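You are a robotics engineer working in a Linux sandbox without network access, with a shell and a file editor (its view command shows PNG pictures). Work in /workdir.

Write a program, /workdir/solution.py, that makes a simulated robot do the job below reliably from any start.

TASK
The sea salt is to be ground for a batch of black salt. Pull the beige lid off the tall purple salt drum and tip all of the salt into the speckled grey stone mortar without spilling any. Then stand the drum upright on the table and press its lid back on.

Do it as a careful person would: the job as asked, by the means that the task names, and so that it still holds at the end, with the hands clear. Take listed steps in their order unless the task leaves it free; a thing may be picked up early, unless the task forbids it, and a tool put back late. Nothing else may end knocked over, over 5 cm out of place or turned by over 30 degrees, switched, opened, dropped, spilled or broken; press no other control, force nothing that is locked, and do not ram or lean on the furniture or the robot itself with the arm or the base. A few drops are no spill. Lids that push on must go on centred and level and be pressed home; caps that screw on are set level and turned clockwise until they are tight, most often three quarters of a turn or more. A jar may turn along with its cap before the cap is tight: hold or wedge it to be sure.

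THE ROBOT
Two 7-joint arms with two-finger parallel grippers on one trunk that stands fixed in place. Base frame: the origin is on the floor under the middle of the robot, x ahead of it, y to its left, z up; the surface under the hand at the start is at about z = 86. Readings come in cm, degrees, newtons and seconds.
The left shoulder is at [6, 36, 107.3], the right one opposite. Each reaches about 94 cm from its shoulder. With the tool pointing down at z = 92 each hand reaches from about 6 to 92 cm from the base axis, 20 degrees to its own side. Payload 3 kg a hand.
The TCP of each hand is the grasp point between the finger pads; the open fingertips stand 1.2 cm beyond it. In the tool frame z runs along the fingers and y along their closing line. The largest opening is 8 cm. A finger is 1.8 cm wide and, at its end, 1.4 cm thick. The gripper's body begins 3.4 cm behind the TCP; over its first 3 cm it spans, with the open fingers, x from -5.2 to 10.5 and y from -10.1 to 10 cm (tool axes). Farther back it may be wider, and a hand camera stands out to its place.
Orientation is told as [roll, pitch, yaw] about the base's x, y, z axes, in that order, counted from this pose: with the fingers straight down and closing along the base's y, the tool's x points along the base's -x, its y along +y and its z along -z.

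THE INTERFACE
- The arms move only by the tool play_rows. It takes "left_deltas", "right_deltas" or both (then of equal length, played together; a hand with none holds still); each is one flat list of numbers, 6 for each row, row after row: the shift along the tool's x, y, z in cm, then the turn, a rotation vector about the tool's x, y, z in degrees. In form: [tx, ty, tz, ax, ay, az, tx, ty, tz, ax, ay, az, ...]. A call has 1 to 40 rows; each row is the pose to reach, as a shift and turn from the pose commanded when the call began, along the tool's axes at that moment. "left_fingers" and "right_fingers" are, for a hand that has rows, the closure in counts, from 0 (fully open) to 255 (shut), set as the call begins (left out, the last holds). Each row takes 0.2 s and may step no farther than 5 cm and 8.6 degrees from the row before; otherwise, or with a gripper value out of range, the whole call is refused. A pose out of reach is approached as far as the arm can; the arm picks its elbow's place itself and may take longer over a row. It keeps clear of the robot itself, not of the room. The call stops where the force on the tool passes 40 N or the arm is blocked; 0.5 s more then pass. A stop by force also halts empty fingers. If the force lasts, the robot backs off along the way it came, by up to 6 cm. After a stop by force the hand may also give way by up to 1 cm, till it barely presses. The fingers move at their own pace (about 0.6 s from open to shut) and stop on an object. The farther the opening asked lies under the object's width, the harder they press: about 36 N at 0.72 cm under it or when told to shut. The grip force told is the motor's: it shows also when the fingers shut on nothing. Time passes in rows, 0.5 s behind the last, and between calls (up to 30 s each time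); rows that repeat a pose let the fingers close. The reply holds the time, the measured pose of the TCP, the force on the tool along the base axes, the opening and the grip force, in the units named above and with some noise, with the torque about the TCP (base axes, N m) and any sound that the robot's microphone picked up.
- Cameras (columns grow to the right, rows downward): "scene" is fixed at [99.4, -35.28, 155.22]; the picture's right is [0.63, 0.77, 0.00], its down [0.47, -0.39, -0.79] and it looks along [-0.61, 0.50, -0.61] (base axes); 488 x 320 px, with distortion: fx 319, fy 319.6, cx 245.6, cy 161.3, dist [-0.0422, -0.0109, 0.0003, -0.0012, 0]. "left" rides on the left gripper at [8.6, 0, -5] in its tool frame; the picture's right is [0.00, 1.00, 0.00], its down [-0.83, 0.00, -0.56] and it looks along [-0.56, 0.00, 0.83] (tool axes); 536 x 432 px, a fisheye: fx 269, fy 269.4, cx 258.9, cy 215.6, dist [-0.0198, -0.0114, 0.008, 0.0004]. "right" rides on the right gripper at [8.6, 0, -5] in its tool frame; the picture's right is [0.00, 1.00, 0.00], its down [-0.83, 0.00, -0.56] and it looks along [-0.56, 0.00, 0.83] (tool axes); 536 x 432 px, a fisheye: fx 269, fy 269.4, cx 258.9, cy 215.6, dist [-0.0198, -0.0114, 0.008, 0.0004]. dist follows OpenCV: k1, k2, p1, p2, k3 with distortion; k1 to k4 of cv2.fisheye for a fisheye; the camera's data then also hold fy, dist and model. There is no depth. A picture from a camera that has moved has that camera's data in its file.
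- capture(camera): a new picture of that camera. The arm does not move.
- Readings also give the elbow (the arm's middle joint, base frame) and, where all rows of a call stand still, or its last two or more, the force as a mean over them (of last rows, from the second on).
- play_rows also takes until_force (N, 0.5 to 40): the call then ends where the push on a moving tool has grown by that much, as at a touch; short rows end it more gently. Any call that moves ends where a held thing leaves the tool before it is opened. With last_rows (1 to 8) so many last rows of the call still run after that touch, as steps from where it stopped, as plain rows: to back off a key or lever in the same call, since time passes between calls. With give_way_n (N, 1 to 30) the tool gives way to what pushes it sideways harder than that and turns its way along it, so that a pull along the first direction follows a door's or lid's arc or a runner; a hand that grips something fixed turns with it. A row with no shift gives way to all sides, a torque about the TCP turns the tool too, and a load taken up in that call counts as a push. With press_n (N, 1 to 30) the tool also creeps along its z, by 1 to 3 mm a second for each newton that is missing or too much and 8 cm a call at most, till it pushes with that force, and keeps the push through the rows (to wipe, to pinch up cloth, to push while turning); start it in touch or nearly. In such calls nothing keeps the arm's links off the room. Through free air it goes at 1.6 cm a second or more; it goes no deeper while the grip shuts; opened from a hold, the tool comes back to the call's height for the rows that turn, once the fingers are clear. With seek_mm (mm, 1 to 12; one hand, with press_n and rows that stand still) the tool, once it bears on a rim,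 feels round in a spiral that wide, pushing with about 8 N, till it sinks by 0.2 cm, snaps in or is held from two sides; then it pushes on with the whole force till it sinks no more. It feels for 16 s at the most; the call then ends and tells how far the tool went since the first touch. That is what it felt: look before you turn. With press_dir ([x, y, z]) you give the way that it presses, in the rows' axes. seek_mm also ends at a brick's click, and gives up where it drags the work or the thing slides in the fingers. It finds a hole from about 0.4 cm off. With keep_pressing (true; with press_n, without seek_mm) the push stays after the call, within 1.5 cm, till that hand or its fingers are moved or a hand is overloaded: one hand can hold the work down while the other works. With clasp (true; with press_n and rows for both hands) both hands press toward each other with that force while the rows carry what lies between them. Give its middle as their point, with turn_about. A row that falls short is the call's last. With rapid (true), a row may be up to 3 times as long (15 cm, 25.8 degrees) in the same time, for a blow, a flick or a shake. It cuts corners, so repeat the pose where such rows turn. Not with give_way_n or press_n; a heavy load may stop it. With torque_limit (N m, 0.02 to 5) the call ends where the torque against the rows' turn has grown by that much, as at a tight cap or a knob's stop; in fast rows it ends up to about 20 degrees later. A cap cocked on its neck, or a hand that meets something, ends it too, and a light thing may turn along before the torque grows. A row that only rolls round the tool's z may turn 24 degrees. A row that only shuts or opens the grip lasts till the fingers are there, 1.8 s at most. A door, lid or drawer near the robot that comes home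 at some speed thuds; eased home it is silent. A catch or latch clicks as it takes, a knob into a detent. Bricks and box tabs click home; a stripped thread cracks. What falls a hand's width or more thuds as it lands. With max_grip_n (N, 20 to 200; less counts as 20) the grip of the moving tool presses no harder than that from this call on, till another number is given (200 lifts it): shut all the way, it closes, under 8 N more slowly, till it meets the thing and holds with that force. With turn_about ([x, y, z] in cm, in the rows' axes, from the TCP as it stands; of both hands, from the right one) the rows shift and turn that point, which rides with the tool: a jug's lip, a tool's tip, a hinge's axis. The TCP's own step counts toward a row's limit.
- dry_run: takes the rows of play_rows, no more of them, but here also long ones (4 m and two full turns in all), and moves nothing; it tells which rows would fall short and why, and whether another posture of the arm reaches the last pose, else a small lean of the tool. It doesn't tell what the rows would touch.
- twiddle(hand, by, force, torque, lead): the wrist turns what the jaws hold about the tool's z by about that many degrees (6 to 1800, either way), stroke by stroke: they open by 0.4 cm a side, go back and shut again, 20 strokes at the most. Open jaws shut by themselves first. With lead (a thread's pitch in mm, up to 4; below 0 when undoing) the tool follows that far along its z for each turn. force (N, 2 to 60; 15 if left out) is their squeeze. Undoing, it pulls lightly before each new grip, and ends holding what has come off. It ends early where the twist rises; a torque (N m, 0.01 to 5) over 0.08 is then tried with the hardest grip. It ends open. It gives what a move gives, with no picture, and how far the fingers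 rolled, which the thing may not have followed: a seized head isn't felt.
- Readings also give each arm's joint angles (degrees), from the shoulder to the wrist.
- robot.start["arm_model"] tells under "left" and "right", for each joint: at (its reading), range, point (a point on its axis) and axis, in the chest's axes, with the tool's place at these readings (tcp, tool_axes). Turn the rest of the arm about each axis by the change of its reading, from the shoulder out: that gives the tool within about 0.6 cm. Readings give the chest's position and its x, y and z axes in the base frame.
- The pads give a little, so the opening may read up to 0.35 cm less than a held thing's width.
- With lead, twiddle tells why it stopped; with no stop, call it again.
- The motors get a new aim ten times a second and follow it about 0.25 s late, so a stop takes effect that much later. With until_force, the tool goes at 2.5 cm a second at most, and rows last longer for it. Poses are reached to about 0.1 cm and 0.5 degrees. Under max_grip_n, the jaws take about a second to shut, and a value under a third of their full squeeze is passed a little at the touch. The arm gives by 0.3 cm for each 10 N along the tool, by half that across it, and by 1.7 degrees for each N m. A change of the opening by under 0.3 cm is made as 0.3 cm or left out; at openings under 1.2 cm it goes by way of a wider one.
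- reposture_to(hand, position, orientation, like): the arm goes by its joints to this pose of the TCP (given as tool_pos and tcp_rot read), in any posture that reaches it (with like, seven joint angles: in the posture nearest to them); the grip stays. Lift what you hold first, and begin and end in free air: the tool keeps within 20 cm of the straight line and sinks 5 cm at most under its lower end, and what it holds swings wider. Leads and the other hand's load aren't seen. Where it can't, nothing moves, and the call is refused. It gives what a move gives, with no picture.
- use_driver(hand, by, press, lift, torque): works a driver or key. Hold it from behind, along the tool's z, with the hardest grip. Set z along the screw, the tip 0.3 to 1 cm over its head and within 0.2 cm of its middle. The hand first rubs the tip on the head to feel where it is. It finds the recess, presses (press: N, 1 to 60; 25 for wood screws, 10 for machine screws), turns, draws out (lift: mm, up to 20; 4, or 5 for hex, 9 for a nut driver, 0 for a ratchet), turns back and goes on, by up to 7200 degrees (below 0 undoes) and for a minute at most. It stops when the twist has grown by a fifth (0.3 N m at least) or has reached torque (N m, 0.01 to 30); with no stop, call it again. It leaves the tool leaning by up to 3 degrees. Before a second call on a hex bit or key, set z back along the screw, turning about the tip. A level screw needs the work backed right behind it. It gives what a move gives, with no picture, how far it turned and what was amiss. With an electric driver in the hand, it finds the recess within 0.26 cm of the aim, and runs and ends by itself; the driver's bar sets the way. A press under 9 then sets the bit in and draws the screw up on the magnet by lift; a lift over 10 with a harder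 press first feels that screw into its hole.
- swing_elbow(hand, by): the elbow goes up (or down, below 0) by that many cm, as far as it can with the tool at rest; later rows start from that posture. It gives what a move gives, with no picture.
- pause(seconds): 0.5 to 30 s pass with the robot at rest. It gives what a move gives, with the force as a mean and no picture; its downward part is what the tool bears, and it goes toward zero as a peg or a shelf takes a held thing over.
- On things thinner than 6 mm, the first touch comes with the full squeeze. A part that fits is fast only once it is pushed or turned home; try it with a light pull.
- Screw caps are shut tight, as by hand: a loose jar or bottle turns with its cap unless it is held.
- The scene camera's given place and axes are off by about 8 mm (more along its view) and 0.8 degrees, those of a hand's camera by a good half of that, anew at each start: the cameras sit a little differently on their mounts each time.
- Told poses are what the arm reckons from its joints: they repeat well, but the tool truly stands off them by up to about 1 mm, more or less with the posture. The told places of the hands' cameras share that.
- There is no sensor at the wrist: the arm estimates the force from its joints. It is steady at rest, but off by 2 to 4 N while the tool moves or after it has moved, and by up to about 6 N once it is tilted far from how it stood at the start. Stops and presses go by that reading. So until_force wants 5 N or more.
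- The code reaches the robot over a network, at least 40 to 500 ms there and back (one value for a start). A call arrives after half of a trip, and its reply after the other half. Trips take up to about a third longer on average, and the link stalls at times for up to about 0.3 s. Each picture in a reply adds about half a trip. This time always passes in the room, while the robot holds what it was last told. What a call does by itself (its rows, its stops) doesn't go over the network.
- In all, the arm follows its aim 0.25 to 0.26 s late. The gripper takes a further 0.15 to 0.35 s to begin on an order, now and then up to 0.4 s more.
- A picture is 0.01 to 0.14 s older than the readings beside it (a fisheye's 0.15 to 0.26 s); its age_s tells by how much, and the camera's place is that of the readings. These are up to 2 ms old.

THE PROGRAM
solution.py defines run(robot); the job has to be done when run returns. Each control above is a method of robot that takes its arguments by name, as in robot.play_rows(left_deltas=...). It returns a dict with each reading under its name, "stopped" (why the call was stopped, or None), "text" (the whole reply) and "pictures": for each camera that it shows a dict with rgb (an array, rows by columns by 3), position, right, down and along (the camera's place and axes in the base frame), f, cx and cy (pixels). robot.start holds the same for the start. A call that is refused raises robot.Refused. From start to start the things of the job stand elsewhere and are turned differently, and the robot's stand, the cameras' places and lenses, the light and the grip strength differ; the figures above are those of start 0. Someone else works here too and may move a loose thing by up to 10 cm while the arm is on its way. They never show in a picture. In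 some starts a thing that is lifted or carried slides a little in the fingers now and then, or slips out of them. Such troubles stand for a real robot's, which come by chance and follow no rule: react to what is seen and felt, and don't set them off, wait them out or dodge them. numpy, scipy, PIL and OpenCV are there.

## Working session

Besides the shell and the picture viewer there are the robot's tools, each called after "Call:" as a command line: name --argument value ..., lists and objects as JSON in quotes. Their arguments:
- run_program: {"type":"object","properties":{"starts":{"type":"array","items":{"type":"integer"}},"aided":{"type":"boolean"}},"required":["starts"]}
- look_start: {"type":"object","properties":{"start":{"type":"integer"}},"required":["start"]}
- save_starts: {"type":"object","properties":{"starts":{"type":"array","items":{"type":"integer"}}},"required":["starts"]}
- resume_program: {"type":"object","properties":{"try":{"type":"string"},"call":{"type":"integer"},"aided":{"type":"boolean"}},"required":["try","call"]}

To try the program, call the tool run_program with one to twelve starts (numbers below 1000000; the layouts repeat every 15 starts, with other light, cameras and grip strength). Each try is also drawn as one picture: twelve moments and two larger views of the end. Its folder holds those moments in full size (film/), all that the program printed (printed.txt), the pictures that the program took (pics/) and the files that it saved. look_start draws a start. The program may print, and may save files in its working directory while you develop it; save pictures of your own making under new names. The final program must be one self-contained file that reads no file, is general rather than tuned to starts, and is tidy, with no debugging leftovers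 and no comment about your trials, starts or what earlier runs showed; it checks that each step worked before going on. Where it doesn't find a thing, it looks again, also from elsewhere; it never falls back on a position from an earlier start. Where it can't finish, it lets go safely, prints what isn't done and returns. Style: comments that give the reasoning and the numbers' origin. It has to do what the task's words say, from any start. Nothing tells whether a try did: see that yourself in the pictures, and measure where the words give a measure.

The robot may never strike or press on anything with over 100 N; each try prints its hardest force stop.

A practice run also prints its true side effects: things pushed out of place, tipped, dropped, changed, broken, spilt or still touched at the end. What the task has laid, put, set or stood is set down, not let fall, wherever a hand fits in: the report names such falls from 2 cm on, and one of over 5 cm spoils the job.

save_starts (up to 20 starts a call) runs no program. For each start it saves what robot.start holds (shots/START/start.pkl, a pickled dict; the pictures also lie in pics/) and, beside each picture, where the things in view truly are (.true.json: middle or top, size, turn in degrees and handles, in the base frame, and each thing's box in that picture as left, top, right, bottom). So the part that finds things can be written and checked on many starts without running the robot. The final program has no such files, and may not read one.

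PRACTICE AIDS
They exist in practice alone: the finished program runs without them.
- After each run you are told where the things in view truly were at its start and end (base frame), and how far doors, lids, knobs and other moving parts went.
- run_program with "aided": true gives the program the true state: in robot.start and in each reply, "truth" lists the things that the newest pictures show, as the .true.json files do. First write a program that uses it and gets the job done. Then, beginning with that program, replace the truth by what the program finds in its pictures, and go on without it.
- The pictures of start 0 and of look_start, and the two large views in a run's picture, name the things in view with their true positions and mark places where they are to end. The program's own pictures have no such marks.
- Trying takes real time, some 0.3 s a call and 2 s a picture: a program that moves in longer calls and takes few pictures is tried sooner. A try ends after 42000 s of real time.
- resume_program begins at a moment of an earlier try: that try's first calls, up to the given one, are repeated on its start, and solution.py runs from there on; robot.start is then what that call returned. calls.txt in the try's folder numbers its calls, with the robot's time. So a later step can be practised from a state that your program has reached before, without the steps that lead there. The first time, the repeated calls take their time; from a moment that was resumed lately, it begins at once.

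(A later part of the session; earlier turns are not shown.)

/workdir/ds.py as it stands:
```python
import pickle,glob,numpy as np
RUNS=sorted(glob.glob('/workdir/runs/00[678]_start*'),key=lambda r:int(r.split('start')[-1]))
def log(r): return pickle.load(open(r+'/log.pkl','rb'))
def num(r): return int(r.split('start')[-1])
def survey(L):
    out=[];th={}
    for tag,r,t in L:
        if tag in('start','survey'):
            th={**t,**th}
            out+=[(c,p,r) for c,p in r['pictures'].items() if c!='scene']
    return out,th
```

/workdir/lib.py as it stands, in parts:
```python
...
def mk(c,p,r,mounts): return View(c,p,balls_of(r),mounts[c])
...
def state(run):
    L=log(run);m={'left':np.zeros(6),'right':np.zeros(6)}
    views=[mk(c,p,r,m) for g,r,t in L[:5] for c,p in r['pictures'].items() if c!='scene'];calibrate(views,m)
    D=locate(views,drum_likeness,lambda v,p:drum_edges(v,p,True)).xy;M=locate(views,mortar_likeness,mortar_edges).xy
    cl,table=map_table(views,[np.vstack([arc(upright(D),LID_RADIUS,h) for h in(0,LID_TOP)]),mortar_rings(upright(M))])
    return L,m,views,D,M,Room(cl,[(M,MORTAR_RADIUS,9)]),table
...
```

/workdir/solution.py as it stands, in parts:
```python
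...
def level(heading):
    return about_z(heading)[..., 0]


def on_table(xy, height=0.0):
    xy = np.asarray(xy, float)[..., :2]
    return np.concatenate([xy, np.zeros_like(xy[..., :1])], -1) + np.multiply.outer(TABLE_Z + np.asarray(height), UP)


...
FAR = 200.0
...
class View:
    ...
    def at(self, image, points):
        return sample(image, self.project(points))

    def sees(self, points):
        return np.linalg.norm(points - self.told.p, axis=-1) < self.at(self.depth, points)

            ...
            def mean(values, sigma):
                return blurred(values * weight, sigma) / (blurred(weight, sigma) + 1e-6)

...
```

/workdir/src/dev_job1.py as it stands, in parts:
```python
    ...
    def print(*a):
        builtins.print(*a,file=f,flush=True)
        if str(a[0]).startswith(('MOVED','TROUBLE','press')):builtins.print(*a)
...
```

Call:
run_program --starts '[53,54,55,56]'

```text
start 53: the program ran to its end; ended at 214 s after 122 calls; force stops 0; side effects: none; picture: runs/017_start53/film.png
truly, at the start (base frame, cm): salt drum middle [72.9, 6.7, 92.8], turned 61.0 degrees; mortar middle [56.4, 22.9, 90.5], turned -94.0 degrees; oak table top [81.2, -3.6, 86.0], turned -89.0 degrees; salt drum lid middle [72.9, 6.7, 99.6], turned 61.0 degrees; cauldron handle middle [85.5, -13.8, 99.3], turned to -0.0 degrees (shut 0.0, open 207.0); cauldron lid middle [89.6, -17.5, 104.0], turned -78.0 degrees
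truly, at the end (base frame, cm): salt drum middle [57.9, -13.9, 92.8], turned 36.0 degrees; mortar middle [56.4, 22.9, 90.5], turned -94.0 degrees; oak table top [81.2, -3.6, 86.0], turned -89.0 degrees; salt drum lid middle [57.9, -13.9, 99.6], turned 36.0 degrees; cauldron lid middle [89.6, -17.5, 104.0], turned -78.0 degrees; cauldron handle middle [85.5, -13.8, 99.3], turned to -0.0 degrees (shut 0.0, open 207.0); iron cauldron middle [89.6, -17.5, 94.3], turned -132.0 degrees; tablespoon middle [90.3, -6.3, 86.9], turned -158.0 degrees; black salt jar lid middle [73.7, -63.8, 94.2], turned -100.0 degrees; black salt jar middle [73.7, -63.8, 90.2], turned -100.0 degrees
truly, parts that move: cauldron handle turns from 0 (shut) to 207 (open) degrees: -0 at the start, -0 to -0 on the way, -0 at the end; grinder head turns from 0 (shut) to 360 (open) degrees: 0 at the start, 0 to 0 on the way, 0 at the end
The salt is in the mortar, and the drum stands shut.

start 54: the program ran to its end; ended at 161 s after 97 calls; force stops 0; side effects: none; picture: runs/017_start54/film.png
truly, at the start (base frame, cm): salt drum middle [66.7, 11.0, 92.8], turned -172.0 degrees; mortar middle [78.3, 39.2, 90.5], turned -33.0 degrees; oak table top [81.2, -8.6, 86.0], turned -89.0 degrees; salt drum lid middle [66.7, 11.0, 99.6], turned -172.0 degrees
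truly, at the end (base frame, cm): salt drum middle [66.5, 11.3, 92.8], turned -172.0 degrees; mortar middle [78.3, 39.2, 90.5], turned -33.0 degrees; oak table top [81.2, -8.6, 86.0], turned -89.0 degrees; salt drum lid middle [66.5, 11.3, 99.6], turned -172.0 degrees; cauldron handle middle [85.5, -18.8, 99.3], turned to -0.0 degrees (shut 0.0, open 207.0); cauldron lid middle [89.6, -22.5, 104.0], turned -78.0 degrees; iron cauldron middle [89.6, -22.5, 94.3], turned -132.0 degrees; tablespoon middle [90.3, -11.2, 86.9], turned -158.0 degrees; charcoal tub lid middle [104.2, -16.9, 94.3], turned -112.0 degrees; grinder head middle [106.5, 20.4, 97.6], turned to 0.0 degrees (shut 0.0, open 360.0); charcoal tub middle [104.2, -16.9, 90.2], turned -112.0 degrees; glass ramekin middle [102.7, 30.2, 87.9], turned -90.0 degrees; teaspoon middle [103.9, 33.8, 89.7], turned -106.0 degrees
truly, parts that move: grinder head turns from 0 (shut) to 360 (open) degrees: 0 at the start, 0 to 0 on the way, 0 at the end; cauldron handle turns from 0 (shut) to 207 (open) degrees: -0 at the start, -0 to -0 on the way, -0 at the end
The salt is in the mortar, and the drum stands shut.

start 55: the program ran to its end; ended at 202 s after 126 calls; force stops 0; side effects: none; picture: runs/017_start55/film.png
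truly, at the start (base frame, cm): salt drum middle [62.9, -10.5, 92.8], turned 31.0 degrees; mortar middle [71.7, 17.7, 90.5], turned -41.0 degrees; oak table top [76.2, -8.6, 86.0], turned -89.0 degrees; salt drum lid middle [62.9, -10.5, 99.6], turned 31.0 degrees; cauldron handle middle [80.5, -18.8, 99.3], turned to -0.0 degrees (shut 0.0, open 207.0); cauldron lid middle [84.6, -22.5, 104.0], turned -78.0 degrees; iron cauldron middle [84.6, -22.5, 94.3], turned -132.0 degrees
truly, at the end (base frame, cm): salt drum middle [54.7, -2.2, 92.8], turned 7.0 degrees; mortar middle [71.7, 17.7, 90.5], turned -41.0 degrees; oak table top [76.2, -8.6, 86.0], turned -89.0 degrees; salt drum lid middle [54.7, -2.2, 99.6], turned 7.0 degrees; cauldron handle middle [80.5, -18.8, 99.3], turned to -0.0 degrees (shut 0.0, open 207.0); cauldron lid middle [84.6, -22.5, 104.0], turned -78.0 degrees; iron cauldron middle [84.6, -22.5, 94.3], turned -132.0 degrees; tablespoon middle [85.3, -11.2, 86.9], turned -158.0 degrees; charcoal tub lid middle [99.2, -16.9, 94.3], turned -112.0 degrees; charcoal tub middle [99.2, -16.9, 90.2], turned -112.0 degrees
truly, parts that move: cauldron handle turns from 0 (shut) to 207 (open) degrees: -0 at the start, -0 to -0 on the way, -0 at the end; grinder head turns from 0 (shut) to 360 (open) degrees: 0 at the start, 0 to 0 on the way, 0 at the end
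The salt is in the mortar, and the drum stands shut.

start 56: the program ran to its end; ended at 247 s after 127 calls; force stops 0; side effects: none; picture: runs/017_start56/film.png
truly, at the start (base frame, cm): salt drum middle [86.9, 17.1, 92.8], turned 12.0 degrees; mortar middle [59.2, 23.5, 90.5], turned 48.0 degrees; oak table top [71.2, -8.6, 86.0], turned -89.0 degrees; cauldron handle middle [75.5, -18.8, 99.3], turned to -0.0 degrees (shut 0.0, open 207.0); cauldron lid middle [79.6, -22.5, 104.0], turned -78.0 degrees; iron cauldron middle [79.6, -22.5, 94.3], turned -132.0 degrees
truly, at the end (base frame, cm): salt drum middle [48.9, -2.3, 92.8], turned 64.0 degrees; mortar middle [59.2, 23.5, 90.5], turned 48.0 degrees; oak table top [71.2, -8.6, 86.0], turned -89.0 degrees; salt drum lid middle [48.9, -2.3, 99.6], turned 64.0 degrees; cauldron handle middle [75.5, -18.8, 99.3], turned to -0.0 degrees (shut 0.0, open 207.0); cauldron lid middle [79.6, -22.5, 104.0], turned -78.0 degrees; iron cauldron middle [79.6, -22.5, 94.3], turned -132.0 degrees; tablespoon middle [80.3, -11.3, 86.9], turned -158.0 degrees; charcoal tub lid middle [94.2, -16.9, 94.3], turned -112.0 degrees
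truly, parts that move: cauldron handle turns from 0 (shut) to 207 (open) degrees: -0 at the start, -0 to -0 on the way, -0 at the end; grinder head turns from 0 (shut) to 360 (open) degrees: 0 at the start, 0 to 0 on the way, 0 at the end
The salt is in the mortar, and the drum stands shut.
```

View /workdir/runs/017_start56/film.png

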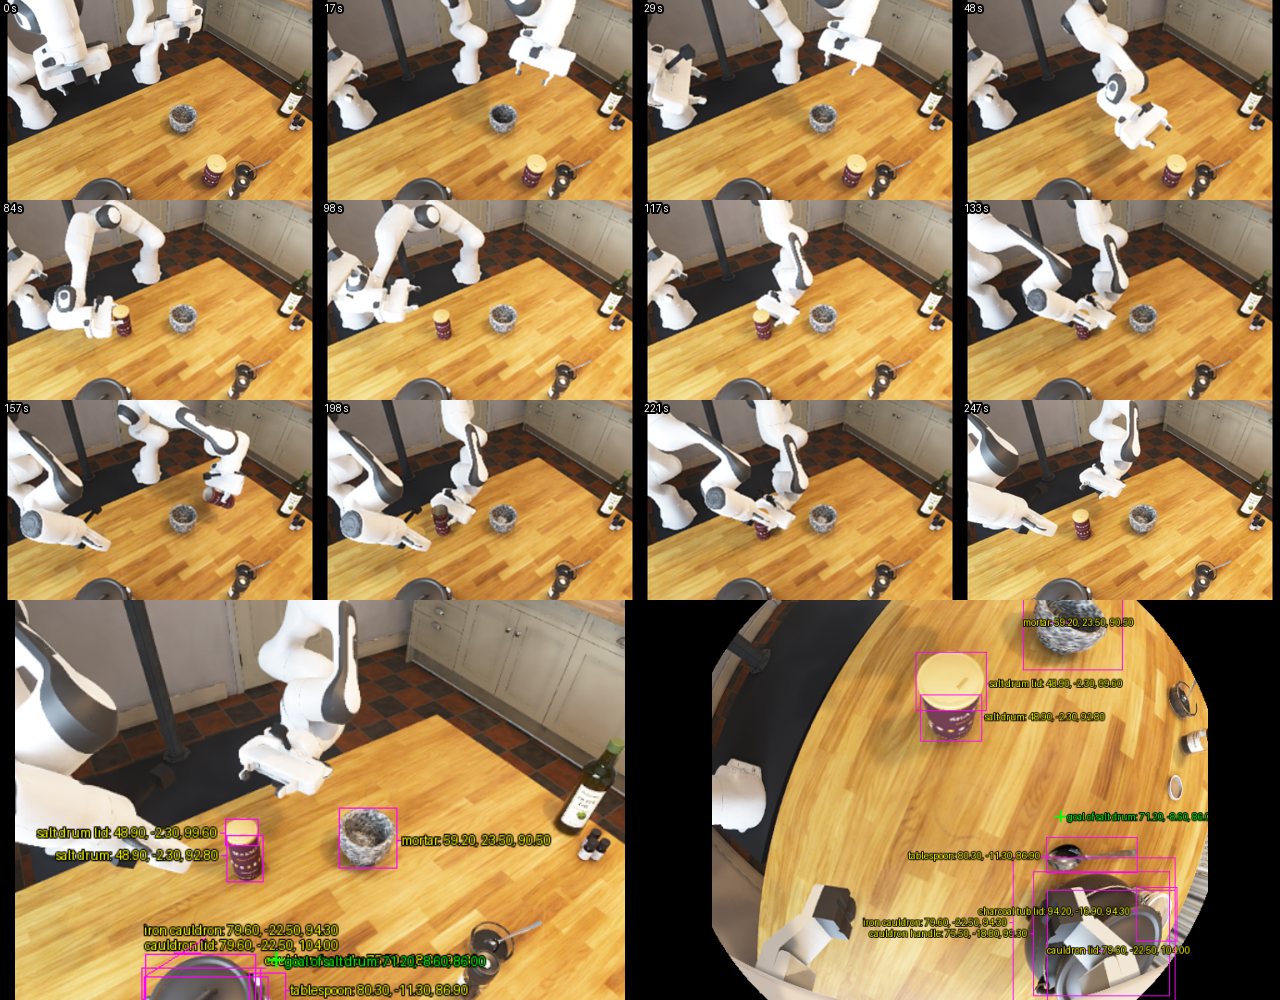

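```bash
cd /workdir && cp src/p6_job.py p6_v2.py && cp solution.py solution_v2.py && cat > c23.py <<'E'
from lib import *
L,m,views,D,M,room,table=state('runs/013_start45')
S=[(mk(c,p,r,m)) for g,r,t in L[6:] if g.endswith('survey') for c,p in r['pictures'].items()]
lid=np.array([49.9,-14.7])
for v in S[:8]:
    ins=on_table(lid,.6)+np.vstack([r*level(np.arange(0,360,30)) for r in(.8,1.8,2.6)]);out=on_table(lid,0)+4.6*level(np.arange(0,360,15))
    if v.sees(ins).mean()>.8: print(v.hand,v.at(v.rgb,ins).mean(0),v.at(v.rgb,ins).std(0),v.at(v.rgb,out).mean(0),v.at(v.rgb,out).std(0))
# lid on the drum against the table, many lights
import glob
for run in sorted(glob.glob('runs/013_*'))[:12]:
    L=log(run);m={'left':np.zeros(6),'right':np.zeros(6)};t={}
    for g,r,tt in L[:5]: t.update(tt)
    xy=np.array(t['salt drum']['centre'][:2]);o=''
    for g,r,tt in L[1:5]:
        for c,p in r['pictures'].items():
            v=mk(c,p,r,m);ins=on_table(xy,13.8)+np.vstack([r*level(np.arange(0,360,30)) for r in(.8,1.6)])
            if v.sees(ins).mean()>.8:
                w=v.rgb[(v.wood>.9)&(v.depth==FAR)];a=np.median(v.at(v.rgb,ins),0);o+=f' | {a.round().astype(int)} {np.median(w,0).round().astype(int)} {(w[:,2]>a[2]).mean():.2f}'
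    print(run[5:],o)
E
python3 c23.py
```

```text
right [254.7  246.27 169.9 ] [ 0.35  7.99 14.68] [228.92 170.87  83.11] [13.34 16.96 11.13]
left [198.45 168.5  104.18] [ 7.28 10.25 11.04] [161.66 123.63  73.71] [17.07 26.96 42.22]
left [181.88 159.11 111.3 ] [41.38 37.97 23.47] [143.13 108.85  67.4 ] [25.92 19.54 14.14]
right [253.73 226.49 144.72] [ 2.12  9.99 13.  ] [205.34 148.33  70.52] [12.89 14.61  9.32]
right [254.79 254.7  203.8 ] [ 0.21  0.25 15.24] [248.03 194.65  99.53] [ 7.24 16.23 11.22]
left [191.41 163.85 101.64] [5.24 7.91 9.51] [147.07 106.04  51.85] [10.43 11.95 10.48]
left [189.17 165.01 111.33] [18.92 18.51 15.41] [143.8  109.65  65.1 ] [17.66  9.35 11.17]
right [254.55 251.97 185.26] [ 0.42  4.5  13.61] [236.47 179.88  88.17] [12.33 17.86 12.21]
013_start34  | [254 238 185] [232 184  93] 0.00 | [232 203 129] [184 133  62] 0.01 | [207 175 102] [158 111  50] 0.00 | [255 249 195] [234 181  89] 0.00
013_start37  | [246 217 144] [205 149  74] 0.00 | [243 216 147] [202 147  73] 0.01 | [249 216 134] [197 140  68] 0.01 | [254 254 209] [244 187  96] 0.00
013_start44  | [250 244 201] [226 184  95] 0.00 | [226 196 124] [186 132  63] 0.01 | [192 165 109] [153 106  48] 0.00 | [254 245 191] [230 182  91] 0.00
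013_start45  | [255 255 177] [239 182  92] 0.00 | [216 188 114] [182 132  64] 0.01 | [232 197 119] [190 135  64] 0.01 | [255 255 210] [251 197 100] 0.00
013_start46  | [254 250 191] [250 201 104] 0.01 | [243 199 117] [192 128  57] 0.02 | [250 234 176] [228 175  86] 0.00
013_start47  | [241 215 144] [207 152  73] 0.01 | [220 199 130] [188 136  65] 0.01 | [228 207 149] [189 134  62] 0.00 | [216 200 148] [197 149  71] 0.00
013_start48  | [254 251 214] [232 189  98] 0.00 | [236 195 114] [196 133  58] 0.01 | [227 188 110] [194 131  56] 0.01 | [249 241 195] [225 179  88] 0.00
013_start49  | [241 210 136] [209 151  72] 0.01 | [254 237 165] [217 161  78] 0.01 | [254 225 140] [208 150  70] 0.01 | [255 240 191] [239 184  92] 0.00
013_start50  | [226 211 157] [203 161  80] 0.00 | [227 206 137] [194 146  71] 0.01 | [217 192 119] [179 131  62] 0.01 | [225 215 172] [211 169  85] 0.00
013_start51  | [227 213 153] [187 146  75] 0.00 | [200 173 116] [181 128  63] 0.00 | [205 174 120] [176 121  57] 0.00 | [229 225 184] [207 169  89] 0.00
013_start52  | [254 246 198] [236 186  90] 0.00 | [217 201 133] [184 138  64] 0.00 | [220 196 119] [173 127  56] 0.00 | [255 253 208] [241 188  90] 0.00
013_start8  | [255 255 217] [250 207 109] 0.00 | [255 221 131] [218 155  69] 0.01 | [230 195 114] [190 134  58] 0.01 | [255 255 223] [252 205 104] 0.00
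```

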